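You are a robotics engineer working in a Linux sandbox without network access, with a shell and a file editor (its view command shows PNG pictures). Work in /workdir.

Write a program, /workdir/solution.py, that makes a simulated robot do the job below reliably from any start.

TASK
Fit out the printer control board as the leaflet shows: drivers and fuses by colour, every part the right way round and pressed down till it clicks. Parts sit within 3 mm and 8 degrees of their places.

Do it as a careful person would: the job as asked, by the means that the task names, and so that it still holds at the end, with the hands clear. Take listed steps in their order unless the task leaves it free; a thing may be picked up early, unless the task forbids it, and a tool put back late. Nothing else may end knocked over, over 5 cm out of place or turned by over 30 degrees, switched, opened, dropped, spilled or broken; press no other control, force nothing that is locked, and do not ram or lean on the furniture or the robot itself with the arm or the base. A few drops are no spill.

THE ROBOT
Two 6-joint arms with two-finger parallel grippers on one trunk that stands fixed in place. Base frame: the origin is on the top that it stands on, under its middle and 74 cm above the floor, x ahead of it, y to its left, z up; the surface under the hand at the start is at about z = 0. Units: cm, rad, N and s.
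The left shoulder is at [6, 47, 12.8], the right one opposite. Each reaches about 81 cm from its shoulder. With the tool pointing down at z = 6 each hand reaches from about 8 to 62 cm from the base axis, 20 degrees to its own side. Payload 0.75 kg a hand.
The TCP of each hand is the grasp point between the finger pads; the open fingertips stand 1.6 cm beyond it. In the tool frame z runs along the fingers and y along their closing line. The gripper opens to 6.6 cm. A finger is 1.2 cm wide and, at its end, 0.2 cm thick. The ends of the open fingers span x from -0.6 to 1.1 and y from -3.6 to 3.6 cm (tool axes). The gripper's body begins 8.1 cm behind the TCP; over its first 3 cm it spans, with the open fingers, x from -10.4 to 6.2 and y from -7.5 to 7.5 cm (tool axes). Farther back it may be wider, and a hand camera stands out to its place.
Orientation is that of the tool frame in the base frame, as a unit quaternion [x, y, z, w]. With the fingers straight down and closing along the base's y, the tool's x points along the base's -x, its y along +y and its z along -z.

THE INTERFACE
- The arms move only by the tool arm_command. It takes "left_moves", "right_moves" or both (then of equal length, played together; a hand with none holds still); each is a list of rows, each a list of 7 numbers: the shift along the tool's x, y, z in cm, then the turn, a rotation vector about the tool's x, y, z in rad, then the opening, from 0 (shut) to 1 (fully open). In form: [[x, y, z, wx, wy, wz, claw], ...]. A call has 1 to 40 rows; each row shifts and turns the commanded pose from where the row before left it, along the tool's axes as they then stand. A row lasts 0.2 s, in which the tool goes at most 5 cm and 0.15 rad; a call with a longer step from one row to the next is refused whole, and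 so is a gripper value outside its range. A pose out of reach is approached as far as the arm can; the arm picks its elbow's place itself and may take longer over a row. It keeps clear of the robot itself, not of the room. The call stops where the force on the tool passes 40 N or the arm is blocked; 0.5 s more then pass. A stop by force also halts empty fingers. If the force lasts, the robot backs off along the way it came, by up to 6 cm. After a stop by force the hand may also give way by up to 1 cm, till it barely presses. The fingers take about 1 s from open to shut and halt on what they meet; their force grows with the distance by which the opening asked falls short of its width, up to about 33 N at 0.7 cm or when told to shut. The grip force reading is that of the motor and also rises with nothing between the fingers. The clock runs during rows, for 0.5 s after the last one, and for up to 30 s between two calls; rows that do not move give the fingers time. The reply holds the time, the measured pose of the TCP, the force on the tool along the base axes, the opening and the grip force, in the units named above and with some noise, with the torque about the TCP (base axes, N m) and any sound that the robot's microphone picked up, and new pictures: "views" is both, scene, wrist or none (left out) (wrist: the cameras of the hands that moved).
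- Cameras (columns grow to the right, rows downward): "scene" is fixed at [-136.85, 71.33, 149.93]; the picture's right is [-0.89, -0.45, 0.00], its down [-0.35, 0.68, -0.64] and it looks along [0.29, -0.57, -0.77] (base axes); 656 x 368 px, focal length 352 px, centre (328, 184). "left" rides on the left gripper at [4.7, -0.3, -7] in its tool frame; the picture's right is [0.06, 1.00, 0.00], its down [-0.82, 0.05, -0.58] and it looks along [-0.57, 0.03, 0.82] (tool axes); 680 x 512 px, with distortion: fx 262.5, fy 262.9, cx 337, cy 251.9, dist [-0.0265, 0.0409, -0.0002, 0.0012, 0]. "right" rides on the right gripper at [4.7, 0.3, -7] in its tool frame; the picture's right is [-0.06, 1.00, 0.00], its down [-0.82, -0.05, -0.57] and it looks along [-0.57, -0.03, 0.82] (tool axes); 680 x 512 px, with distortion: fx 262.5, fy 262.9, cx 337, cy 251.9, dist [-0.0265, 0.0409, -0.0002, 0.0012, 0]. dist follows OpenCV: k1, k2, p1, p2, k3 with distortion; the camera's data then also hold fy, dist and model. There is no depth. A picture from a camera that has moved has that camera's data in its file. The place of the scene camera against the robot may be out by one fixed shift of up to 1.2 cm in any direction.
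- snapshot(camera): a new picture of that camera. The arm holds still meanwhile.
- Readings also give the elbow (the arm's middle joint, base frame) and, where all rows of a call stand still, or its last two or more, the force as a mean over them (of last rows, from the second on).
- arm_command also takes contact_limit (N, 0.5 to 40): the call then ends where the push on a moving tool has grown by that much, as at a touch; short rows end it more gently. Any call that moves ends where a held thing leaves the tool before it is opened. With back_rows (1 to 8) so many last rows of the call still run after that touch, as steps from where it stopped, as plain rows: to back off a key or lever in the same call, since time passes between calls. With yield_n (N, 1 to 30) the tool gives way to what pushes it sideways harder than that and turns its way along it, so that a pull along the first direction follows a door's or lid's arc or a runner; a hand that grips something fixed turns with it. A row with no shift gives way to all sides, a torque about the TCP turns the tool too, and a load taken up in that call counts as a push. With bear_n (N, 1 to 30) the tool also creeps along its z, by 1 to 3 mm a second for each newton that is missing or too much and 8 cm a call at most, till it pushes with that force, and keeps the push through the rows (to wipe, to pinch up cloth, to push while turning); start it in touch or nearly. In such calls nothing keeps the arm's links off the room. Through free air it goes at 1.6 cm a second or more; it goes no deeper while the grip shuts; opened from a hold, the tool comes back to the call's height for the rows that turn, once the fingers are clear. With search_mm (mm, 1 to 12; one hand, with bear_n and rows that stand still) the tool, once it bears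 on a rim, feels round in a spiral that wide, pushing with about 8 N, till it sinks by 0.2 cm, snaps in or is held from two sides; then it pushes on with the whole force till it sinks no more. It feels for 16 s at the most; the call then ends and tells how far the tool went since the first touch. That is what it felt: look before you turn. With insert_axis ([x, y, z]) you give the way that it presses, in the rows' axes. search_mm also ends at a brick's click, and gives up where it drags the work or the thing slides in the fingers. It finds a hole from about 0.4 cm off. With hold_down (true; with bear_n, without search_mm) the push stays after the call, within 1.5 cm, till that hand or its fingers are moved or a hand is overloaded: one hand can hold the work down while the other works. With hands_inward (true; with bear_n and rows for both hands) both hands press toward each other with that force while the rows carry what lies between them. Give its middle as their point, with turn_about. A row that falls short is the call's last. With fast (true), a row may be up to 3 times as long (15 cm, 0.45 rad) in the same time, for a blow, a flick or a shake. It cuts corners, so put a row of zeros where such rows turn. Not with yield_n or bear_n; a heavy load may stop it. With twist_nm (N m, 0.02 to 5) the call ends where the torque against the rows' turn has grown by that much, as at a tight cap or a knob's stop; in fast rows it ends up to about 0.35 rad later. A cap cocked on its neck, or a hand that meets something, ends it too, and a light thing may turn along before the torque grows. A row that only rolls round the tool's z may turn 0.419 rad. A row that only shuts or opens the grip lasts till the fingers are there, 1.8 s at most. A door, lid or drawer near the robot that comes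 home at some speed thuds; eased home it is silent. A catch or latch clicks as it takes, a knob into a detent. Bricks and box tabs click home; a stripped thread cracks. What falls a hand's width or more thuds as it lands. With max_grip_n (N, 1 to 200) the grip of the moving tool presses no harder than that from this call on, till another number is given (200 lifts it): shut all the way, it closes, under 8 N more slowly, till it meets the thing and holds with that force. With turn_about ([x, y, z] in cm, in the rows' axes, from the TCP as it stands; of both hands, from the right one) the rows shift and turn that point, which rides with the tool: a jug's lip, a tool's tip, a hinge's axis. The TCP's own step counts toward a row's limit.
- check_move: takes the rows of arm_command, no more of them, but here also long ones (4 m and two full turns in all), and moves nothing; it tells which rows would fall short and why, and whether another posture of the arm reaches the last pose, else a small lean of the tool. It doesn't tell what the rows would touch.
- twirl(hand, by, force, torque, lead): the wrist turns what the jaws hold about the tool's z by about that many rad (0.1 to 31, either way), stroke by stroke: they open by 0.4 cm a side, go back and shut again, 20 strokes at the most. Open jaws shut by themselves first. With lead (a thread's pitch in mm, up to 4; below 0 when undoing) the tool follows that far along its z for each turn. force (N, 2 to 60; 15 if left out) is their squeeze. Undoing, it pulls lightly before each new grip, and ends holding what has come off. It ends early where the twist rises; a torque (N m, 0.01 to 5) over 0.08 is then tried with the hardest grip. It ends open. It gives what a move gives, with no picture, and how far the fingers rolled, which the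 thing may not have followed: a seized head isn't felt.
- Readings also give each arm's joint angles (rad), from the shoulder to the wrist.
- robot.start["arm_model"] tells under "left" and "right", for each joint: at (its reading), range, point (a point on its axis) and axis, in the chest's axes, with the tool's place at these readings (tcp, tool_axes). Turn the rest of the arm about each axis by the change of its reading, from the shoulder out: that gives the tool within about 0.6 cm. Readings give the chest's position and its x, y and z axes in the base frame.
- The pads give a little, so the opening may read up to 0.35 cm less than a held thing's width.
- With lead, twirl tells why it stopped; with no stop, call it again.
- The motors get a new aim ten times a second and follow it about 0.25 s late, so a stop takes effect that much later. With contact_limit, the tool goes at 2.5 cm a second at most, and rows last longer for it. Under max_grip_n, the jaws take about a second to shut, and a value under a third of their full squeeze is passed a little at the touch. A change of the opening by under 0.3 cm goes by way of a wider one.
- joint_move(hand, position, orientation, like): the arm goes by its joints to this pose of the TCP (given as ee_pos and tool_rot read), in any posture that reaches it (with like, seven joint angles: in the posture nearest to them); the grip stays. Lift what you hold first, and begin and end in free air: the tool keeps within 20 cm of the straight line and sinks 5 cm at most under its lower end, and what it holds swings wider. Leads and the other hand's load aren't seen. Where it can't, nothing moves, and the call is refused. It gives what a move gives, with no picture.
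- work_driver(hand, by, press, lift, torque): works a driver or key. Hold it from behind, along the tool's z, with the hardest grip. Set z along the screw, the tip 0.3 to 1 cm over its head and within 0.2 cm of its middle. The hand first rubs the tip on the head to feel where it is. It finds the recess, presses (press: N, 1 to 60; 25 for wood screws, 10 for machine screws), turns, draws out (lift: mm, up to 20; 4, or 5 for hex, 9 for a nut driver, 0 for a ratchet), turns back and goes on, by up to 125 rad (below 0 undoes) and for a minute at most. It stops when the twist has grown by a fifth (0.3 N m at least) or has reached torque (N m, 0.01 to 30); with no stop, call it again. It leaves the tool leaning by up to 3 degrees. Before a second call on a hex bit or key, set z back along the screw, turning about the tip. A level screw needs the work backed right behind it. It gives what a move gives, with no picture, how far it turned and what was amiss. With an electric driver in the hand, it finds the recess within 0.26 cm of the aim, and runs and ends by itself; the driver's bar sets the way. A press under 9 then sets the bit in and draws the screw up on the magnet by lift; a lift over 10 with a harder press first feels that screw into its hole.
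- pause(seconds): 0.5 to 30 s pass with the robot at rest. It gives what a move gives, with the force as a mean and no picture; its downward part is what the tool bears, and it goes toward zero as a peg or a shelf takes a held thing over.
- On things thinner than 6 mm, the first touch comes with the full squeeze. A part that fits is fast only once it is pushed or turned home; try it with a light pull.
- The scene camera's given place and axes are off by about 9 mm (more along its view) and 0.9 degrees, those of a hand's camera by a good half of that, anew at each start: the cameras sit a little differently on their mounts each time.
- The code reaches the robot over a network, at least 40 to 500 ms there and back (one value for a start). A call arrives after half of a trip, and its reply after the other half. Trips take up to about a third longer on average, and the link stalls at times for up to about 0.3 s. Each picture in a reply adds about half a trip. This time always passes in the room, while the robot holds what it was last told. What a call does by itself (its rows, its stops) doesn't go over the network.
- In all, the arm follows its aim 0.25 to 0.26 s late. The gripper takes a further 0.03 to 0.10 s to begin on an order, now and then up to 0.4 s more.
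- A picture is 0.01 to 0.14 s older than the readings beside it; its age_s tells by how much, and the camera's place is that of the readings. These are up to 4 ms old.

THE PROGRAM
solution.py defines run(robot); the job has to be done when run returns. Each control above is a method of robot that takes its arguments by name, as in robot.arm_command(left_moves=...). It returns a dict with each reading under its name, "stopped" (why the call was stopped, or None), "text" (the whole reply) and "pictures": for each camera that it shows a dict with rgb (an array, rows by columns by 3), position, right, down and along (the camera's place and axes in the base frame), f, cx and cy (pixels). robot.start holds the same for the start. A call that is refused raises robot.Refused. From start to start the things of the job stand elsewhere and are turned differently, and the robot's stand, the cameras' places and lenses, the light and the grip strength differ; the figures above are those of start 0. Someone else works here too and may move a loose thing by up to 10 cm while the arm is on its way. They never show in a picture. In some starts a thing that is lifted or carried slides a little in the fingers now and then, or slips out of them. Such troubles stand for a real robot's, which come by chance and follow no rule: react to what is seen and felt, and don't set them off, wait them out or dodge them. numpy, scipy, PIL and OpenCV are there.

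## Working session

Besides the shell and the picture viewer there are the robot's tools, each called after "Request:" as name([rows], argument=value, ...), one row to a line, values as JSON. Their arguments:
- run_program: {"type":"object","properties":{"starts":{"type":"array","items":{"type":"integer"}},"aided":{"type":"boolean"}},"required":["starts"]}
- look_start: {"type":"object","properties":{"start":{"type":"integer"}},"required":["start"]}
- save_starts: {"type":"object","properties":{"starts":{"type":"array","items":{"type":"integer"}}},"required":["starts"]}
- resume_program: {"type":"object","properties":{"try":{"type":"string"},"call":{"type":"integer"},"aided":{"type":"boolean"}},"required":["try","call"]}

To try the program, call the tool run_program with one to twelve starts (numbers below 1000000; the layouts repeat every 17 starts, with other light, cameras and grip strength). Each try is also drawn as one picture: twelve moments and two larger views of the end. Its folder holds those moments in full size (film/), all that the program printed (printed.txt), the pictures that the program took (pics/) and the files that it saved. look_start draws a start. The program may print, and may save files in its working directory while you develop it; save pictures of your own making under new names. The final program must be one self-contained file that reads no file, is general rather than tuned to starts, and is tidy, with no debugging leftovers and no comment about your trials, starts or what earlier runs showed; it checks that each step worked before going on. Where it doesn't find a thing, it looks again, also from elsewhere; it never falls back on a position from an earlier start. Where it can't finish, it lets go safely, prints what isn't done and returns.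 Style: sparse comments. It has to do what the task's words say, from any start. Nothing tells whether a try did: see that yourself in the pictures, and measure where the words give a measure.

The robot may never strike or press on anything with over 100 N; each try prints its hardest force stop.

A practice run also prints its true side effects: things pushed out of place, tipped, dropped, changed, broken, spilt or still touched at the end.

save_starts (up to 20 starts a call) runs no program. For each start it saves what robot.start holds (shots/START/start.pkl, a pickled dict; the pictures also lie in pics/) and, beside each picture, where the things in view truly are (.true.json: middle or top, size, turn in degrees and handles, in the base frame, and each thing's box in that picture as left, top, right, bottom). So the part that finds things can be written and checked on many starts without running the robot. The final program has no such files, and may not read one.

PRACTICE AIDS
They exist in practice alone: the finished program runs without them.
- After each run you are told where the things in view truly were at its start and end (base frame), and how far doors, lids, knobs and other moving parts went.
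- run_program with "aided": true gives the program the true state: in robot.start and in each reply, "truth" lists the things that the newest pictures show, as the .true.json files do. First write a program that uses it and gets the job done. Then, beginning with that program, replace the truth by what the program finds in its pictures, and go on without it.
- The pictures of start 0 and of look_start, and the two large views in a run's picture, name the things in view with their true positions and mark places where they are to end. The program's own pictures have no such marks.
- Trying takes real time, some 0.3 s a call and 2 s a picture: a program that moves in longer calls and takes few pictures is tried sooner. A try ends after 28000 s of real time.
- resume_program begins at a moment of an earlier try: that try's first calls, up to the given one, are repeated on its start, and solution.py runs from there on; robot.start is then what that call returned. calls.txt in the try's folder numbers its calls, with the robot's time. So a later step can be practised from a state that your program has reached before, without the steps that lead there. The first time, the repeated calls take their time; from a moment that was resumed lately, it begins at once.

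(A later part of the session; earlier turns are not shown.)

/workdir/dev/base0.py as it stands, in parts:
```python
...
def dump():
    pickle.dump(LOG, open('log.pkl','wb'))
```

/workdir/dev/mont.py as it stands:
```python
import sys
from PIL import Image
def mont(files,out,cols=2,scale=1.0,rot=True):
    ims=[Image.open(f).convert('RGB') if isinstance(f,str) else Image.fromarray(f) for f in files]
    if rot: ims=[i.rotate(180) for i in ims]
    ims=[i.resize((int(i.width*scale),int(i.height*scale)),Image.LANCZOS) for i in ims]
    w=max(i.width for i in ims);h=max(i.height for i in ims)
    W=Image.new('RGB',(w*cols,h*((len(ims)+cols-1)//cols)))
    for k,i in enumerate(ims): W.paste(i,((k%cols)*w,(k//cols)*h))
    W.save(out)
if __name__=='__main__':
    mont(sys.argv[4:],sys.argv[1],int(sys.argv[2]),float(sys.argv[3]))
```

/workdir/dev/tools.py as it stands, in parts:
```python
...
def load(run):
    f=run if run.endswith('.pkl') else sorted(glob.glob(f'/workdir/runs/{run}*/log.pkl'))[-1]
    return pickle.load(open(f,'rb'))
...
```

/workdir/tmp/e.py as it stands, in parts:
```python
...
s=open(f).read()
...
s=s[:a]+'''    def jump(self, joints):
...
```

```bash
cd /workdir; wc -l runs/021_start*/out.txt; ls -la runs/021_start21; grep -v "^[0-9]* holder" runs/021_start21/out.txt | head -130 | cut -c1-200
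```

```text
  1289 runs/021_start21/out.txt
   845 runs/021_start23/out.txt
  1137 runs/021_start26/out.txt
   718 runs/021_start34/out.txt
  3989 total
total 161596
drwxr-xr-x  4 agent agent      4096 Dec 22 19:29 .
drwxr-xr-x 51 agent agent      4096 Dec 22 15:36 ..
-rw-r--r--  1 agent agent     71179 Jan  1  1970 calls.txt
drwxr-xr-x  2 agent agent      4096 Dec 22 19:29 film
-rw-r--r--  1 agent agent   1368214 Jan  1  1970 film.png
-rw-r--r--  1 agent agent 163674039 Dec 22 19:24 log.pkl
-rw-r--r--  1 agent agent     84519 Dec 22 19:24 out.txt
drwxr-xr-x  2 agent agent    131072 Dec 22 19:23 pics
-rw-r--r--  1 agent agent      3195 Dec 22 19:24 printed.txt
-rw-r--r--  1 agent agent    107311 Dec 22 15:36 solution.py
23 board [28.9 -3.7 -90.2] 6
23 stock purple driver [25.6 25.7 0.6] 1.8; red driver [41.3 -0.2 0.4] 6.3; yellow driver [36.1 25.7 0.2] 3.6; pink driver [31.5 13.3 1.1] 6.2; heat sink [16.9 -8.3 0.8] 9.1; heat sink [11.6 -21.7 0.8
26 exam purple driver fit 1.38 d [8.4 -12.7 1.6] 11 lead 4.75 at [26.4 24.4 0.8] t0 err [5.5 -4.0 2.0] T0 y-0
26 plan purple driver left 2.92 tip [0.0 0.0 7.1] dir [0.0 0.0 -1.0] w 1.54 2.64
27 pre purple driver fit 1.64 d [-0.4 0.5 -0.2] 0 err [5.0 -3.5 1.8] T0 y-0
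29 grip purple driver miss 0.04 width -0.09 off [0.5 -0.2 -0.6]
30 held purple driver fit 1.36 d [-0.0 0.2 -0.3] 1 err [4.1 -3.8 2.2] T0 y0
31 held purple driver fit 0.37 d [-0.0 0.1 0.6] 2 err [2.7 -2.6 0.1] T1 y2
31 hover purple driver board [0.8 0.3 -1.2]
32 poise purple driver miss [1.9 -0.2 1.2 0.0]
33 poise purple driver miss [0.2 -0.2 2.5 0.1]
34 down purple driver miss [-0.2 -0.3 -1.6 -0.0]
35 pressed purple driver miss [-0.1 -0.3 -1.6 -0.1] click True
37 check purple driver fit 0.26 d [-0.8 0.1 2.3] 3 err [0.9 -2.5 2.6] T0 y0
39 exam purple driver fit 0.34 d [0.9 0.3 -2.2] 2 lead 2.51 at [32.3 3.8 2.0] t0 err [1.8 -2.2 0.4] T0 y0
40 exam purple driver fit 0.16 d [1.3 0.2 -1.9] 3 lead 1.99 at [32.3 3.8 2.1] t0 err [2.2 -2.3 0.6] T0 y-0
41 exam purple driver fit -0.07 d [1.5 0.2 -1.9] 3 lead 2.74 at [32.3 3.8 2.1] t0 err [2.4 -2.3 0.7] T0 y-0
48 exam purple driver fit 0.00 d [0.4 0.4 -2.1] 1 lead 2.16 at [32.3 3.7 2.0] t0 err [2.0 -2.6 -0.1] T0 y-0
49 exam purple driver fit -0.14 d [0.3 0.7 -2.1] 1 lead 2.83 at [32.3 3.8 2.0] t0 err [1.9 -2.3 -0.1] T0 y-0
71 TROUBLE purple driver not found
75 exam purple driver fit -0.25 d [-0.7 -2.2 9.5] 91 lead 0.42 at [32.4 3.8 2.1] t0 err [3.3 -2.2 0.8] T0 y-0
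96 TROUBLE purple driver not found
100 exam purple driver fit -0.25 d [-0.5 -2.2 9.5] 91 lead 2.26 at [32.4 3.8 2.1] t0 err [3.5 -2.2 0.8] T0 y0
121 TROUBLE purple driver not found
125 exam purple driver fit -0.25 d [-0.5 -2.2 9.5] 91 lead 2.31 at [32.4 3.8 2.1] t0 err [3.5 -2.2 0.8] T0 y0
146 TROUBLE purple driver not found
150 exam purple driver fit -0.16 d [-0.6 -2.1 9.5] 91 lead 2.66 at [32.4 3.8 2.1] t0 err [3.4 -2.1 0.8] T0 y-0
171 TROUBLE purple driver not found
175 exam purple driver fit -0.29 d [-0.6 -2.1 9.5] 91 lead 2.35 at [32.4 3.8 2.1] t0 err [3.4 -2.1 0.8] T0 y-0
196 TROUBLE purple driver not found
200 exam purple driver fit -0.24 d [-0.4 -2.2 9.4] 91 lead 2.34 at [32.5 3.8 2.1] t0 err [3.6 -2.2 0.7] T0 y-0
221 TROUBLE purple driver not found
225 exam purple driver fit -0.30 d [-0.5 -2.1 9.5] 91 lead 2.16 at [32.4 3.8 2.1] t0 err [3.5 -2.1 0.8] T0 y0
246 TROUBLE purple driver not found
249 exam red driver fit 1.77 d [-0.7 -0.7 0.3] 1 lead 4.92 at [41.3 -0.2 0.5] t0 err [1.9 -3.3 -1.2] T0 y0
249 plan red driver left 3.44 tip [0.0 0.0 7.1] dir [0.0 0.0 -1.0] w 1.54 2.64
251 pre red driver fit 0.92 d [0.2 1.3 -0.1] 0 err [2.1 -2.0 -1.3] T0 y-0
255 TROUBLE red driver the fingers met something
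258 exam red driver fit 2.04 d [0.3 -0.3 0.5] 1 lead 4.69 at [41.3 -0.1 0.5] t0 err [2.4 -2.3 -0.8] T0 y0
258 plan red driver left 3.64 tip [0.0 -0.0 7.7] dir [0.0 -0.1 -1.0] w 1.54 2.64
259 pre red driver fit 1.69 d [-0.5 0.1 -0.3] 0 err [1.9 -2.3 -1.2] T0 y0
263 TROUBLE red driver the fingers met something
266 exam red driver fit 1.85 d [0.4 -0.3 0.1] 0 lead 4.17 at [41.3 -0.2 0.5] t0 err [2.3 -2.6 -1.1] T0 y0
266 plan red driver left 4.10 tip [-0.1 0.0 7.4] dir [-0.1 0.0 -1.0] w 2.03 3.13
267 pre red driver fit 1.60 d [-0.0 0.1 -0.3] 1 err [2.2 -2.5 -1.3] T0 y-0
271 TROUBLE red driver the fingers met something
274 exam red driver fit 1.89 d [-0.1 0.4 0.3] 1 lead 4.69 at [41.3 -0.1 0.5] t0 err [2.1 -2.2 -1.0] T0 y0
274 plan red driver left 4.17 tip [-0.1 0.0 7.4] dir [-0.1 0.0 -1.0] w 2.03 3.13
275 pre red driver fit 1.76 d [0.3 -0.1 -0.2] 0 err [2.4 -2.3 -1.2] T0 y-0
280 grip red driver miss 0.22 width -0.07 off [-1.7 2.7 -4.8]
281 held red driver fit 1.64 d [0.1 1.4 0.2] 0 err [2.8 -3.1 -0.2] T0 y0
282 held red driver fit 1.21 d [0.1 0.0 0.2] 1 err [2.7 -2.0 -1.2] T1 y-0
282 hover red driver board [0.3 0.5 -1.2]
283 poise red driver miss [1.7 -0.7 2.2 0.2]
284 poise red driver miss [-1.0 0.3 3.8 0.0]
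285 poise red driver miss [-0.1 -0.3 3.9 -0.1]
286 down red driver miss [-0.1 -0.2 -4.6 0.0]
289 held red driver fit 1.13 d [-0.0 0.2 -0.2] 0 err [2.1 -2.0 -1.0] T1 y-0
289 hover red driver board [0.6 0.5 -1.2]
290 poise red driver miss [0.5 -3.7 4.0 0.0]
291 poise red driver miss [-0.7 -2.9 4.1 -0.1]
292 poise red driver miss [-1.1 -2.8 4.1 -0.1]
293 down red driver miss [-1.3 -2.5 -4.2 -0.1]
296 held red driver fit 1.38 d [-0.0 0.1 -0.1] 0 err [2.3 -1.8 -0.7] T1 y-1
296 hover red driver board [0.7 0.7 -0.9]
297 poise red driver miss [0.4 -2.0 4.2 0.0]
298 poise red driver miss [0.1 -2.0 4.6 -0.0]
299 poise red driver miss [-0.1 -1.8 4.7 -0.0]
300 down red driver miss [-0.2 -1.6 -3.6 0.1]
303 held red driver fit 1.36 d [0.0 -0.2 0.2] 0 err [1.9 -2.0 -0.2] T1 y-1
303 hover red driver board [0.4 0.4 -1.1]
304 poise red driver miss [1.9 -2.1 4.8 -0.1]
305 poise red driver miss [-0.7 -1.4 5.1 0.2]
306 poise red driver miss [-1.1 -1.5 5.1 0.2]
307 down red driver miss [-1.3 -1.4 -3.6 0.1]
310 held red driver fit 1.26 d [0.0 0.1 -0.1] 0 err [2.3 -1.9 -0.4] T1 y-1
310 hover red driver board [0.6 0.4 -1.2]
311 poise red driver miss [0.9 -3.3 3.3 -0.1]
312 poise red driver miss [1.1 -3.5 5.2 0.3]
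313 poise red driver miss [0.8 -3.3 5.2 0.5]
314 down red driver miss [0.9 -3.3 -3.3 0.4]
317 held red driver fit 1.37 d [-0.0 0.0 -0.0] 0 err [2.9 -2.0 -0.6] T1 y-1
317 hover red driver board [0.5 0.6 -0.9]
318 poise red driver miss [1.4 -3.1 5.5 0.0]
319 poise red driver miss [0.5 -2.9 5.6 -0.1]
320 poise red driver miss [0.5 -3.0 5.6 -0.2]
321 down red driver miss [0.4 -3.0 -2.9 -0.2]
322 press 8 1.94 [-3.7 7.5 6.8] False
323 press 16 1.94 [-3.3 7.8 14.7] False
324 press 23 1.96 [4.6 -7.3 26.7] False
325 press 29 1.96 [8.3 -12.7 32.5] False
326 pressed red driver miss [0.5 -3.2 -3.0 -0.0] click False
328 TROUBLE red driver it did not go in
335 exam red driver fit 2.21 d [-0.5 0.2 0.4] 2 lead 4.46 at [18.0 -0.2 0.5] t1 err [2.1 -0.9 -1.4] T0 y-0
335 plan red driver left 2.96 tip [0.0 0.0 7.1] dir [0.0 0.0 -1.0] w 1.54 2.64
336 pre red driver fit 2.10 d [-0.1 0.3 -0.5] 0 err [2.0 -0.6 -1.9] T0 y-1
341 grip red driver miss 0.11 width -0.10 off [-1.5 -1.3 0.9]
342 held red driver fit 1.19 d [-0.4 0.5 -0.5] 2 err [2.1 -0.8 -1.7] T0 y0
343 held red driver fit 0.53 d [-0.4 -0.0 0.7] 0 err [1.8 -1.7 -0.5] T2 y1
343 hover red driver board [0.8 0.7 -1.0]
344 poise red driver miss [0.2 -1.2 2.0 0.2]
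345 poise red driver miss [-0.2 -0.6 2.6 0.2]
346 poise red driver miss [0.4 0.1 4.0 -0.1]
347 down red driver miss [-0.1 0.1 -1.6 -0.2]
348 press 8 2.25 [-0.5 2.0 5.8] True
349 pressed red driver miss [0.4 -0.1 -0.6 -0.3] click True
351 check red driver fit 0.43 d [-2.0 0.2 3.2] 4 err [-0.4 -2.4 3.5] T0 y0
353 exam red driver fit -0.04 d [2.1 0.8 -2.7] 3 lead 2.19 at [32.3 0.5 2.1] t0 err [1.6 -1.6 0.8] T0 y0
354 exam red driver fit -0.39 d [2.3 0.7 -2.9] 3 lead 2.67 at [32.3 0.5 2.1] t0 err [1.9 -1.7 0.7] T0 y-0
361 exam red driver fit 0.04 d [0.3 0.9 -1.8] 1 lead 3.38 at [32.3 0.4 2.0] t1 err [1.8 -2.7 0.1] T0 y-0
362 exam red driver fit 0.03 d [0.1 1.2 -1.8] 1 lead 3.38 at [32.3 0.5 2.0] t0 err [1.6 -2.4 0.1] T0 y-0
363 exam red driver fit 0.13 d [0.3 0.8 -1.5] 1 lead 2.67 at [32.3 0.4 2.0] t0 err [1.8 -2.8 0.4] T0 y-0
385 TROUBLE red driver not found
389 exam red driver fit -0.42 d [5.6 -2.5 9.0] 91 lead 5.89 at [32.3 0.5 2.0] t0 err [2.1 -2.0 0.3] T0 y0
391 exam red driver fit -0.70 d [-12.2 -15.2 2.4] 72 lead 1.07 at [30.8 -8.3 1.4] t72 err [-13.2 -89.7 -6.3] T0 y124
393 exam red driver fit 0.00 d [2.9 1.4 -3.8] 180 lead 0.00 at [25.0 -12.1 0.8] t90 err [-70.6 -128.1 -12.5] T0 y-89
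394 exam red driver fit -1.73 d [-16.8 -19.2 23.0] 113 lead 0.33 at [23.1 -14.2 3.4] t111 err [-90.3 -148.7 14.3] T0 y18
416 TROUBLE red driver not found
420 exam red driver fit -0.42 d [3.7 -2.3 9.2] 91 lead 0.97 at [32.4 0.5 2.0] t0 err [2.7 -1.8 0.5] T0 y0
422 exam red driver fit -1.81 d [11.6 -26.1 10.7] 115 lead 0.15 at [26.4 -7.1 2.2] t110 err [-56.9 -78.1 2.0] T0 y147
425 exam red driver fit -2.97 d [4.2 -0.1 -1.0] 162 lead 0.17 at [32.4 -6.8 1.0] t96 err [3.2 -74.6 -9.7] T0 y-80
427 exam red driver fit 0.00 d [5.1 1.4 -1.1] 180 lead 0.00 at [25.3 -12.1 1.0] t90 err [-68.4 -128.1 -9.8] T0 y-89
428 exam red driver fit 0.00 d [-8.6 6.4 -8.0] 39 lead 0.00 at [23.9 -11.6 0.3] t39 err [-82.1 -123.1 -16.7] T0 y104
450 TROUBLE red driver not found
454 exam red driver fit -0.41 d [3.7 -2.3 9.0] 91 lead 1.04 at [32.4 0.5 2.0] t0 err [2.7 -1.8 0.3] T0 y0
457 exam red driver fit -2.71 d [1.9 6.7 0.7] 174 lead 0.11 at [32.2 -6.1 1.2] t96 err [0.9 -67.8 -8.0] T0 y-99
459 exam red driver fit -2.11 d [6.3 -4.0 -0.9] 90 lead 0.00 at [25.4 -12.6 1.0] t90 err [-67.2 -133.5 -9.6] T0 y84
481 TROUBLE red driver not found
485 exam yellow driver fit 1.65 d [1.1 0.4 2.1] 2 lead 4.49 at [36.7 24.8 0.6] t0 err [5.5 -4.1 0.3] T0 y1
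485 plan yellow driver left 3.05 tip [0.0 0.0 7.1] dir [0.0 0.0 -1.0] w 1.54 2.64
```

```bash
cd /workdir; cat dev/calib.py | head -30; cat dev/tools.py; cat > dev/slim.py <<'E'
import pickle,sys,glob,os
for d in sys.argv[1:]:
    L=pickle.load(open(d+'/log.pkl','rb'))
    os.makedirs(d+'/jpg',exist_ok=True)
    for i,e in enumerate(L):
        for k,p in e['pictures'].items():
            f='/workdir/%s/jpg/%d_%s.jpg'%(d,i,k); open(f,'wb').write(p['rgb'].tobytes()); p['rgb']=f
    pickle.dump(L,open(d+'/slim.pkl','wb'))
E
./py dev/slim.py runs/021_start21 runs/021_start23 runs/021_start26 runs/021_start34; ls -la runs/021_start21/slim.pkl
```

```text
import sys; sys.path.insert(0,'/workdir/src')
from tools import *
from c_fit import *
cv2.setNumThreads(1)
def mkview(e,side=None,blur=1.0):
    side=side or e['side']
    return View(dict(e['pictures'][side],rgb=img(e,side)),blur)
def resid(view,shape,T,window,clear=None):
    m=Match(view,shape,T,view.clear if clear is None else clear,window=window,foreign=getattr(view,'fg',None))
    x0,y0,x1,y1=window; r=np.zeros((y1-y0,x1-x0,3),np.float32); w=np.zeros(r.shape[:2],np.float32)
    if m.seen:
        r[m.pixels]=m.residual; w[m.pixels]=m.weight/m.noise
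    return m,r,w
def pred(m,paints,behind): return m.cover[...,1:]@paints+m.cover[...,:1]*behind
def fit_geom(build,p,obs,iters=4,h=0.025,sig=0.3,pose_sig=None):
    """obs: list of [view,T(,clear)]; with pose_sig the poses are marginalised and updated"""
    p=np.array(p,float); p0=p.copy(); n=len(p)
    for it in range(iters):
        sh=build(p); var=[(build(p+h*d),build(p-h*d)) for d in np.eye(n)]
        H=np.eye(n)/sig**2; g=(p0-p)/sig**2; back=[]
        for o in obs:
            v,T=o[:2]; cl=o[2] if len(o)>2 else v.clear
            win=v.window(carry(T,sh.corners),8)
            if win is None: continue
            m,r,w=resid(v,sh,T,win,cl)
            if m.seen<.6: continue
            J=[]
            for a,b in var:
                ma,mb=Match(v,a,T,cl,window=win),Match(v,b,T,cl,window=win)
                J.append((pred(ma,m.paints,m.behind)-pred(mb,m.paints,m.behind)).ravel()/(2*h) if ma.seen and mb.seen else np.zeros(r.size))
import sys,pickle,glob,cv2,numpy as np
sys.path.insert(0,'/workdir/dev')
from mont import mont
def load(run):
    f=run if run.endswith('.pkl') else sorted(glob.glob(f'/workdir/runs/{run}*/log.pkl'))[-1]
    return pickle.load(open(f,'rb'))
def img(e,side=None):
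    p=e['pictures'][side or e['side']]['rgb']
    return p if p.ndim==3 else cv2.imdecode(p,1)[...,::-1].copy()
from scipy.spatial.transform import Rotation as Rot
np.set_printoptions(precision=3, suppress=True, linewidth=170)
def camof(e,side=None):
    p=e['pictures'][side or e['side']]
    K=np.array([[p['f'],0,p['cx']],[0,p['fy'],p['cy']],[0,0,1.]])
    T=np.eye(4); T[:3,:3]=Rot.from_matrix(np.array([p['right'],p['down'],p['along']]).T).as_matrix(); T[:3,3]=p['position']
    return K,np.array(p['dist'],float),T
def proj(P,K,D,T):
    X=(P-T[:3,3])@T[:3,:3]; z=np.maximum(X[...,2],1e-3); x,y=X[...,0]/z,X[...,1]/z
    r=x*x+y*y; g=1+D[0]*r+D[1]*r*r+D[4]*r**3
    return np.stack([K[0,0]*(x*g+2*D[2]*x*y+D[3]*(r+2*x*x))+K[0,2],K[1,1]*(y*g+D[2]*(r+2*y*y)+2*D[3]*x*y)+K[1,2]],-1)
def vec2T(v):
    T=np.eye(4); T[:3,:3]=Rot.from_rotvec(v[3:]).as_matrix(); T[:3,3]=v[:3]; return T
def T2vec(T): return np.r_[T[:3,3],Rot.from_matrix(T[:3,:3]).as_rotvec()]
-rw-r--r-- 1 agent agent 20450468 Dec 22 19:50 runs/021_start21/slim.pkl
```

```bash
cd /workdir; for s in 21; do grep -v "^[0-9]* holder" runs/021_start$s/out.txt | sed -n '131,900p' | grep -v " exam .* fit -" | grep -v " poise \| press \| hover " | sed 's/ err .*//' | cut -c1-120 | head -210; done
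```

```text
486 pre yellow driver fit 1.15 d [0.2 0.4 0.3] 1
491 grip yellow driver miss 0.11 width -0.05 off [-0.9 1.0 0.5]
492 held yellow driver fit 0.81 d [-0.0 0.3 -0.0] 3
493 held yellow driver fit -0.11 d [0.4 0.1 0.7] 5
496 down yellow driver miss [-1.0 0.1 -1.9 -0.1]
498 pressed yellow driver miss [-0.4 -0.1 1.1 -0.1] click True
500 check yellow driver fit -1.26 d [1.6 1.0 1.0] 2
532 TROUBLE yellow driver not found
535 exam yellow driver fit 0.12 d [-0.1 0.2 -0.9] 2 lead 2.56 at [32.3 -2.9 2.0] t1
564 TROUBLE yellow driver not found
567 exam yellow driver fit 0.13 d [-0.3 0.1 -0.9] 2 lead 2.73 at [32.3 -2.9 2.0] t1
596 TROUBLE yellow driver not found
599 exam yellow driver fit 0.17 d [0.1 0.7 -1.4] 2 lead 2.83 at [32.3 -2.9 2.0] t1
628 TROUBLE yellow driver not found
631 exam yellow driver fit 0.16 d [-0.0 0.3 -0.8] 2 lead 2.82 at [32.2 -2.9 2.0] t1
660 TROUBLE yellow driver not found
663 exam yellow driver fit 0.13 d [-0.1 0.1 -0.8] 2 lead 2.63 at [32.3 -2.9 2.1] t1
692 TROUBLE yellow driver not found
719 TROUBLE yellow driver not found
722 exam yellow driver fit 0.15 d [-0.1 0.3 -1.3] 2 lead 2.66 at [32.3 -2.9 2.0] t1
751 TROUBLE yellow driver not found
755 exam pink driver fit 1.11 d [2.5 -1.1 1.0] 2 lead 2.73 at [31.8 13.3 1.2] t0
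755 plan pink driver left 3.72 tip [0.0 0.0 7.7] dir [0.0 0.1 -1.0] w 1.54 2.64
756 pre pink driver fit 0.62 d [-0.6 0.6 0.5] 0
761 grip pink driver miss 0.11 width 0.31 off [-2.5 3.8 -2.3]
762 TROUBLE pink driver the grip was wrong
765 exam pink driver fit 1.48 d [-1.6 3.1 0.5] 1 lead 2.63 at [31.5 13.6 1.3] t0
765 plan pink driver left 3.74 tip [0.0 0.0 7.7] dir [0.0 0.1 -1.0] w 1.54 2.64
766 pre pink driver fit 1.11 d [-1.1 0.7 -0.1] 1
771 grip pink driver miss 0.12 width -0.05 off [-3.3 2.4 0.6]
772 held pink driver fit 0.73 d [-1.4 0.1 0.2] 1
773 held pink driver fit 0.36 d [-0.7 -0.1 0.5] 2
777 down pink driver miss [0.1 0.7 -3.3 0.0]
780 held pink driver fit 0.50 d [-0.4 -0.1 0.4] 1
784 down pink driver miss [-0.5 1.0 -4.1 0.0]
787 held pink driver fit 0.73 d [0.2 0.0 -0.2] 1
791 down pink driver miss [0.0 1.5 -3.3 0.0]
794 held pink driver fit 0.50 d [-0.0 -0.0 0.0] 0
798 down pink driver miss [-3.0 -0.7 -0.1 0.0]
803 pressed pink driver miss [6.6 -7.6 -1.4 -3.9] click False
808 exam pink driver fit 0.83 d [-4.7 7.1 0.1] 1 lead 3.22 at [31.8 -5.5 2.0] t1
808 plan pink driver right 4.00 tip [-0.0 0.0 8.1] dir [-0.1 0.0 -1.0] w 2.03 3.13
809 pre pink driver fit 0.09 d [-0.3 -0.5 0.3] 0
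809 TROUBLE pink driver it has moved
812 exam pink driver fit 0.00 d [-11.8 -1.0 -15.1] 70 lead 0.00 at [30.6 -5.6 0.5] t0
813 exam pink driver fit 0.07 d [-0.2 0.1 -0.1] 0 lead 3.09 at [31.8 -5.4 2.0] t1
814 exam pink driver fit 0.28 d [-0.5 -0.1 -0.0] 0 lead 2.92 at [31.7 -5.5 2.0] t1
814 plan pink driver right 4.10 tip [-0.0 0.0 8.1] dir [-0.1 0.0 -1.0] w 2.03 3.13
815 pre pink driver fit 1.20 d [0.3 0.8 0.8] 0
820 grip pink driver miss 0.09 width -0.06 off [-2.7 -0.3 -1.8]
821 held pink driver fit 0.57 d [-0.1 -1.0 -0.2] 2
822 held pink driver fit -0.04 d [0.0 0.1 0.2] 1
826 down pink driver miss [-2.5 2.6 -1.8 0.2]
831 pressed pink driver miss [0.2 5.7 -1.5 -0.1] click False
835 exam pink driver fit 0.22 d [-2.6 -5.4 0.2] 1 lead 3.47 at [32.0 -6.7 2.1] t0
836 exam pink driver fit 0.25 d [-2.3 -5.3 0.2] 0 lead 3.39 at [32.0 -6.7 2.1] t0
837 exam pink driver fit 0.17 d [-2.2 -5.3 0.2] 0 lead 3.39 at [32.0 -6.7 2.0] t0
863 TROUBLE pink driver not found
866 exam pink driver fit 0.62 d [-2.7 8.4 8.9] 90 lead 2.41 at [32.0 -6.7 2.0] t0
867 exam pink driver fit 0.40 d [-2.7 8.0 9.1] 90 lead 3.35 at [32.0 -6.7 2.0] t0
868 exam pink driver fit 0.12 d [-2.4 8.0 9.1] 90 lead 3.39 at [32.0 -6.7 2.0] t0
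892 TROUBLE pink driver not found
895 exam pink driver fit 0.51 d [-2.5 8.4 8.8] 91 lead 2.73 at [32.0 -6.7 2.0] t0
896 exam pink driver fit 0.32 d [-2.5 7.9 9.0] 91 lead 3.04 at [32.0 -6.7 2.0] t0
897 exam pink driver fit 0.07 d [-2.2 8.0 9.1] 90 lead 3.17 at [32.0 -6.7 2.0] t0
921 TROUBLE pink driver not found
924 exam pink driver fit 0.21 d [-0.0 7.9 9.1] 91 lead 3.20 at [32.0 -6.7 2.0] t0
949 TROUBLE pink driver not found
952 exam pink driver fit 0.57 d [-2.5 8.4 8.9] 90 lead 2.85 at [32.0 -6.7 2.0] t0
953 exam pink driver fit 0.39 d [-2.5 8.0 9.0] 90 lead 3.05 at [32.0 -6.7 2.0] t0
954 exam pink driver fit 0.08 d [-2.3 8.0 9.1] 90 lead 3.35 at [32.0 -6.7 2.0] t0
978 TROUBLE pink driver not found
982 exam sink purple driver fit 1.82 d [1.9 0.3 -0.3] 2 lead 3.20 at [43.6 21.6 0.9] t2
982 plan sink purple driver left 2.07 tip [0.0 -0.0 5.4] dir [0.0 0.0 -1.0] w 1.91 3.01
983 pre sink purple driver fit 2.07 d [-0.2 0.2 0.5] 1
988 grip sink purple driver miss 0.32 width -0.10 off [-7.0 4.3 2.2]
989 held sink purple driver fit 1.71 d [-0.7 -0.6 0.4] 6
990 held sink purple driver fit 1.30 d [0.0 -0.0 0.6] 3
993 down sink purple driver miss [-0.2 0.4 -0.7 -0.1]
998 pressed sink purple driver miss [4.6 -0.5 -0.5 -4.9] click False
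1002 exam sink purple driver fit 0.60 d [-4.5 1.1 -0.1] 92 lead 0.09 at [31.8 3.9 3.1] t92
1003 exam sink purple driver fit 0.91 d [-4.9 0.5 -0.7] 6 lead 1.21 at [31.8 3.8 3.0] t5
1003 plan sink purple driver left 2.10 tip [0.0 -0.0 5.4] dir [0.0 0.0 -1.0] w 1.91 3.01
1004 pre sink purple driver fit 0.19 d [1.0 -0.3 0.6] 0
1004 TROUBLE heat sink of the purple driver it has moved
1007 exam sink purple driver fit 0.83 d [0.2 -0.7 -0.0] 3 lead 3.10 at [31.8 3.7 3.0] t3
1007 plan sink purple driver left 2.50 tip [-0.0 0.0 3.9] dir [0.0 0.0 -1.0] w 1.36 2.46
1008 pre sink purple driver fit 0.92 d [0.2 -0.3 1.0] 1
1014 grip sink purple driver miss 0.09 width -0.04 off [-2.2 0.9 -0.8]
1015 held sink purple driver fit 0.70 d [-0.6 1.9 0.0] 5
1016 held sink purple driver fit 0.62 d [0.3 0.5 1.2] 2
1020 down sink purple driver miss [0.1 -0.3 -0.7 -0.2]
1021 pressed sink purple driver miss [0.9 -1.0 -1.2 -1.1] click True
1023 check sink purple driver fit 1.00 d [0.6 -0.2 -0.6] 1
1023 done sink purple driver
1025 exam sink red driver fit 1.70 d [2.2 0.9 -1.8] 1 lead 3.92 at [44.7 12.8 0.8] t1
1025 plan sink red driver left 2.26 tip [0.0 -0.0 5.4] dir [0.0 0.0 -1.0] w 1.91 3.01
1026 pre sink red driver fit 1.89 d [-0.5 -0.3 0.4] 1
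1031 grip sink red driver miss 0.32 width -0.04 off [-7.5 5.8 -3.8]
1032 held sink red driver fit 1.79 d [-0.3 0.1 -0.2] 3
1033 held sink red driver fit -0.01 d [-0.4 -0.1 -0.4] 1
1036 down sink red driver miss [-0.1 0.2 -0.1 0.2]
1037 pressed sink red driver miss [0.7 -0.1 -0.1 -0.7] click True
1039 check sink red driver fit -0.02 d [0.7 0.2 1.8] 5
1041 exam sink red driver fit 1.27 d [0.1 -0.2 -1.2] 5 lead 2.18 at [32.3 0.4 3.1] t0
1041 done sink red driver
1044 exam sink yellow driver fit 2.13 d [1.2 -1.1 0.4] 1 lead 4.61 at [11.6 -21.8 0.8] t1
1044 plan sink yellow driver right 2.24 tip [0.0 -0.0 5.4] dir [0.0 0.0 -1.0] w 1.91 3.01
1045 pre sink yellow driver fit 1.68 d [-0.5 -0.7 0.1] 0
1050 grip sink yellow driver miss 0.24 width -0.07 off [-4.4 -3.7 2.7]
1051 held sink yellow driver fit 1.66 d [-1.0 -1.9 2.4] 6
1052 held sink yellow driver fit 1.77 d [0.3 -0.0 0.0] 1
1056 down sink yellow driver miss [-0.3 0.1 -1.2 0.1]
1061 pressed sink yellow driver miss [7.6 -0.1 -0.5 0.4] click False
1072 exam sink yellow driver fit 1.54 d [1.2 0.8 -1.9] 2 lead 1.62 at [29.9 -3.0 2.2] t87
1072 plan sink yellow driver right 4.92 tip [0.0 -1.2 6.8] dir [0.0 -0.7 -0.7] w 1.91 3.01
1074 pre sink yellow driver fit 1.22 d [-0.6 -1.2 0.4] 1
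1079 grip sink yellow driver miss 0.12 width -0.05 off [-4.5 2.8 -1.2]
1080 held sink yellow driver fit 1.38 d [-3.5 -0.5 1.6] 2
1081 held sink yellow driver fit 0.88 d [0.2 0.0 0.0] 1
1085 down sink yellow driver miss [0.1 -0.2 -0.1 -0.1]
1086 pressed sink yellow driver miss [0.9 0.2 -0.4 0.0] click True
1088 check sink yellow driver fit 0.87 d [-0.8 -0.4 -1.2] 6
1088 done sink yellow driver
1090 exam sink pink driver fit 2.22 d [-0.7 0.6 -0.4] 3 lead 2.57 at [16.8 -8.3 0.8] t0
1090 plan sink pink driver right 2.18 tip [0.0 -0.0 5.4] dir [0.0 0.0 -1.0] w 1.91 3.01
1091 pre sink pink driver fit 2.02 d [0.3 -0.1 0.4] 0
1094 grip sink pink driver miss 0.06 width -0.09 off [-1.5 -0.7 -0.9]
1095 held sink pink driver fit 1.70 d [-1.1 0.3 0.1] 6
1096 held sink pink driver fit 1.58 d [0.2 -0.0 -0.0] 1
1099 down sink pink driver miss [-0.5 -0.0 -2.2 0.2]
1104 pressed sink pink driver miss [4.3 1.3 -0.9 0.9] click False
1108 exam sink pink driver fit 0.75 d [-7.0 -1.8 0.1] 17 lead 1.20 at [31.5 -6.3 3.1] t17
1108 plan sink pink driver right 2.51 tip [0.7 0.0 2.1] dir [0.1 0.0 -1.0] w 1.36 2.46
1109 pre sink pink driver fit 0.64 d [1.4 -1.1 1.3] 1
1113 grip sink pink driver miss 0.06 width -0.04 off [-2.9 0.2 0.5]
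1114 held sink pink driver fit 0.46 d [-0.4 0.5 2.3] 2
1115 held sink pink driver fit 0.50 d [0.7 2.1 -0.8] 1
1118 down sink pink driver miss [-1.2 -0.9 -5.4 0.1]
1121 held sink pink driver fit 0.42 d [0.1 -0.0 0.2] 1
1124 down sink pink driver miss [-1.3 -1.4 -6.0 0.1]
1127 held sink pink driver fit 0.44 d [-0.1 0.0 -0.0] 0
1131 down sink pink driver miss [-0.5 -1.1 -4.1 -0.1]
1134 held sink pink driver fit 0.52 d [-0.0 0.1 0.1] 2
1136 down sink pink driver miss [-0.7 -0.2 -4.4 0.1]
1139 held sink pink driver fit 0.56 d [0.1 0.3 -0.3] 0
1143 down sink pink driver miss [-1.9 -1.5 -5.3 0.1]
1146 held sink pink driver fit 0.48 d [-0.1 -0.3 0.3] 0
1150 down sink pink driver miss [-0.7 -0.1 -1.9 0.1]
1155 pressed sink pink driver miss [5.0 -0.0 -0.6 0.0] click False
1159 exam sink pink driver fit 0.81 d [-2.4 2.2 -6.6] 1 lead 4.80 at [32.0 -5.9 2.4] t0
1159 plan sink pink driver right 2.74 tip [0.0 -0.0 10.9] dir [0.0 0.0 -1.0] w 1.91 2.61
1160 pre sink pink driver fit 0.34 d [-0.4 0.6 0.9] 0
1163 grip sink pink driver miss 0.07 width -0.07 off [-0.6 -0.7 -0.3]
1164 held sink pink driver fit 0.20 d [0.3 0.1 1.3] 6
1165 held sink pink driver fit 1.68 d [0.0 -0.0 0.5] 1
1169 down sink pink driver miss [-0.3 0.0 -0.3 -0.1]
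1174 pressed sink pink driver miss [6.1 2.3 1.4 -0.6] click False
1178 exam sink pink driver fit 1.32 d [-5.7 -2.3 -4.6] 10 lead 2.05 at [31.7 -6.4 2.6] t10
1178 plan sink pink driver right 2.91 tip [-0.0 0.0 5.4] dir [0.0 0.0 -1.0] w 1.36 2.46
1179 pre sink pink driver fit 0.92 d [0.1 -1.0 1.1] 1
1185 grip sink pink driver miss 0.08 width -0.04 off [-4.2 -1.0 0.3]
1186 held sink pink driver fit 0.66 d [0.1 -0.2 -0.0] 1
1187 held sink pink driver fit 0.61 d [-0.1 -0.1 0.0] 0
1191 down sink pink driver miss [1.0 -0.4 1.2 0.0]
1196 pressed sink pink driver miss [6.0 0.1 1.0 -0.4] click False
1200 exam sink pink driver fit 0.60 d [-5.9 -0.3 -4.0] 0 lead 1.24 at [31.7 -6.2 2.7] t0
1201 exam sink pink driver fit 0.53 d [-7.5 -0.9 -1.3] 89 lead 0.55 at [31.5 -6.3 2.9] t89
1202 exam sink pink driver fit 1.54 d [-6.1 0.6 -2.4] 2 lead 3.10 at [31.6 -6.1 2.8] t2
1202 plan sink pink driver right 3.36 tip [0.0 0.0 7.7] dir [0.0 0.1 -1.0] w 1.91 2.61
1203 pre sink pink driver fit 1.32 d [0.2 -0.3 0.3] 1
1208 grip sink pink driver miss 0.09 width -0.10 off [-3.9 0.4 0.0]
1209 held sink pink driver fit 0.91 d [-3.1 -0.1 1.0] 12
1210 held sink pink driver fit 1.35 d [0.1 0.0 0.7] 3
1214 down sink pink driver miss [-1.3 -0.2 0.8 -0.1]
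1219 pressed sink pink driver miss [-0.3 -0.4 1.5 0.3] click False
1223 exam sink pink driver fit 0.99 d [-1.2 1.2 -4.2] 11 lead 1.37 at [32.1 -6.0 2.6] t11
1223 plan sink pink driver right 3.55 tip [-3.8 0.0 5.1] dir [-0.4 0.0 -0.9] w 1.36 2.46
1224 pre sink pink driver fit 1.21 d [0.4 1.1 0.7] 0
1230 grip sink pink driver miss 0.12 width -0.04 off [-3.0 -0.6 -1.1]
1231 held sink pink driver fit 0.65 d [-0.2 0.9 2.1] 2
1232 held sink pink driver fit 0.10 d [1.7 0.4 1.1] 1
1236 down sink pink driver miss [0.7 0.1 -1.3 -0.1]
1241 pressed sink pink driver miss [2.2 2.7 -1.0 0.7] click False
1245 exam sink pink driver fit 1.23 d [-7.1 -4.0 -3.8] 12 lead 1.45 at [31.5 -6.6 2.7] t12
1245 plan sink pink driver right 3.24 tip [0.0 -0.2 6.2] dir [0.0 -0.1 -1.0] w 1.91 3.01
1246 pre sink pink driver fit 0.68 d [1.1 -0.8 0.3] 0
1251 grip sink pink driver miss 0.07 width -0.07 off [-4.9 0.4 -0.3]
1252 held sink pink driver fit 0.46 d [-3.1 -0.2 0.9] 3
1253 held sink pink driver fit 1.01 d [1.7 -0.0 0.0] 12
1256 down sink pink driver miss [0.5 0.8 1.3 -0.0]
1261 pressed sink pink driver miss [2.3 2.2 2.1 0.2] click False
1265 exam sink pink driver fit 1.55 d [-2.8 -2.4 -4.9] 1 lead 2.94 at [32.0 -6.4 2.6] t0
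1265 plan sink pink driver right 3.78 tip [-0.4 0.0 5.0] dir [-0.1 0.0 -1.0] w 1.36 2.46
1266 pre sink pink driver fit 1.37 d [0.2 0.3 0.1] 0
1271 grip sink pink driver miss 0.04 width -0.03 off [-0.1 -0.1 0.5]
1272 held sink pink driver fit 1.08 d [-0.1 -0.9 -0.5] 1
1273 held sink pink driver fit 0.53 d [0.0 -1.0 0.2] 2
1277 down sink pink driver miss [-0.3 -0.5 -0.9 0.0]
1282 pressed sink pink driver miss [8.1 -0.3 1.2 -0.6] click False
1286 exam sink pink driver fit 0.56 d [-6.7 2.1 -0.8] 3 lead 1.35 at [31.6 -6.0 3.0] t3
1287 exam sink pink driver fit 1.33 d [-8.3 3.1 -3.6] 11 lead 1.91 at [31.4 -5.9 2.7] t10
1287 plan sink pink driver right 4.06 tip [3.8 0.0 5.1] dir [0.4 0.0 -0.9] w 1.36 2.46
1288 pre sink pink driver fit 1.20 d [-0.2 0.1 0.6] 0
1294 grip sink pink driver miss 0.05 width -0.03 off [-3.9 2.4 3.9]
1295 held sink pink driver fit 0.30 d [0.0 -0.3 1.3] 3
1296 held sink pink driver fit 0.16 d [0.1 -0.8 2.5] 6
1300 down sink pink driver miss [0.2 -0.3 -0.4 0.3]
1305 pressed sink pink driver miss [2.9 1.1 2.0 -0.9] click False
1309 exam radio fit 0.50 d [-0.1 -0.2 -0.2] 2 lead 4.07 at [27.7 -17.3 0.7] t1
```

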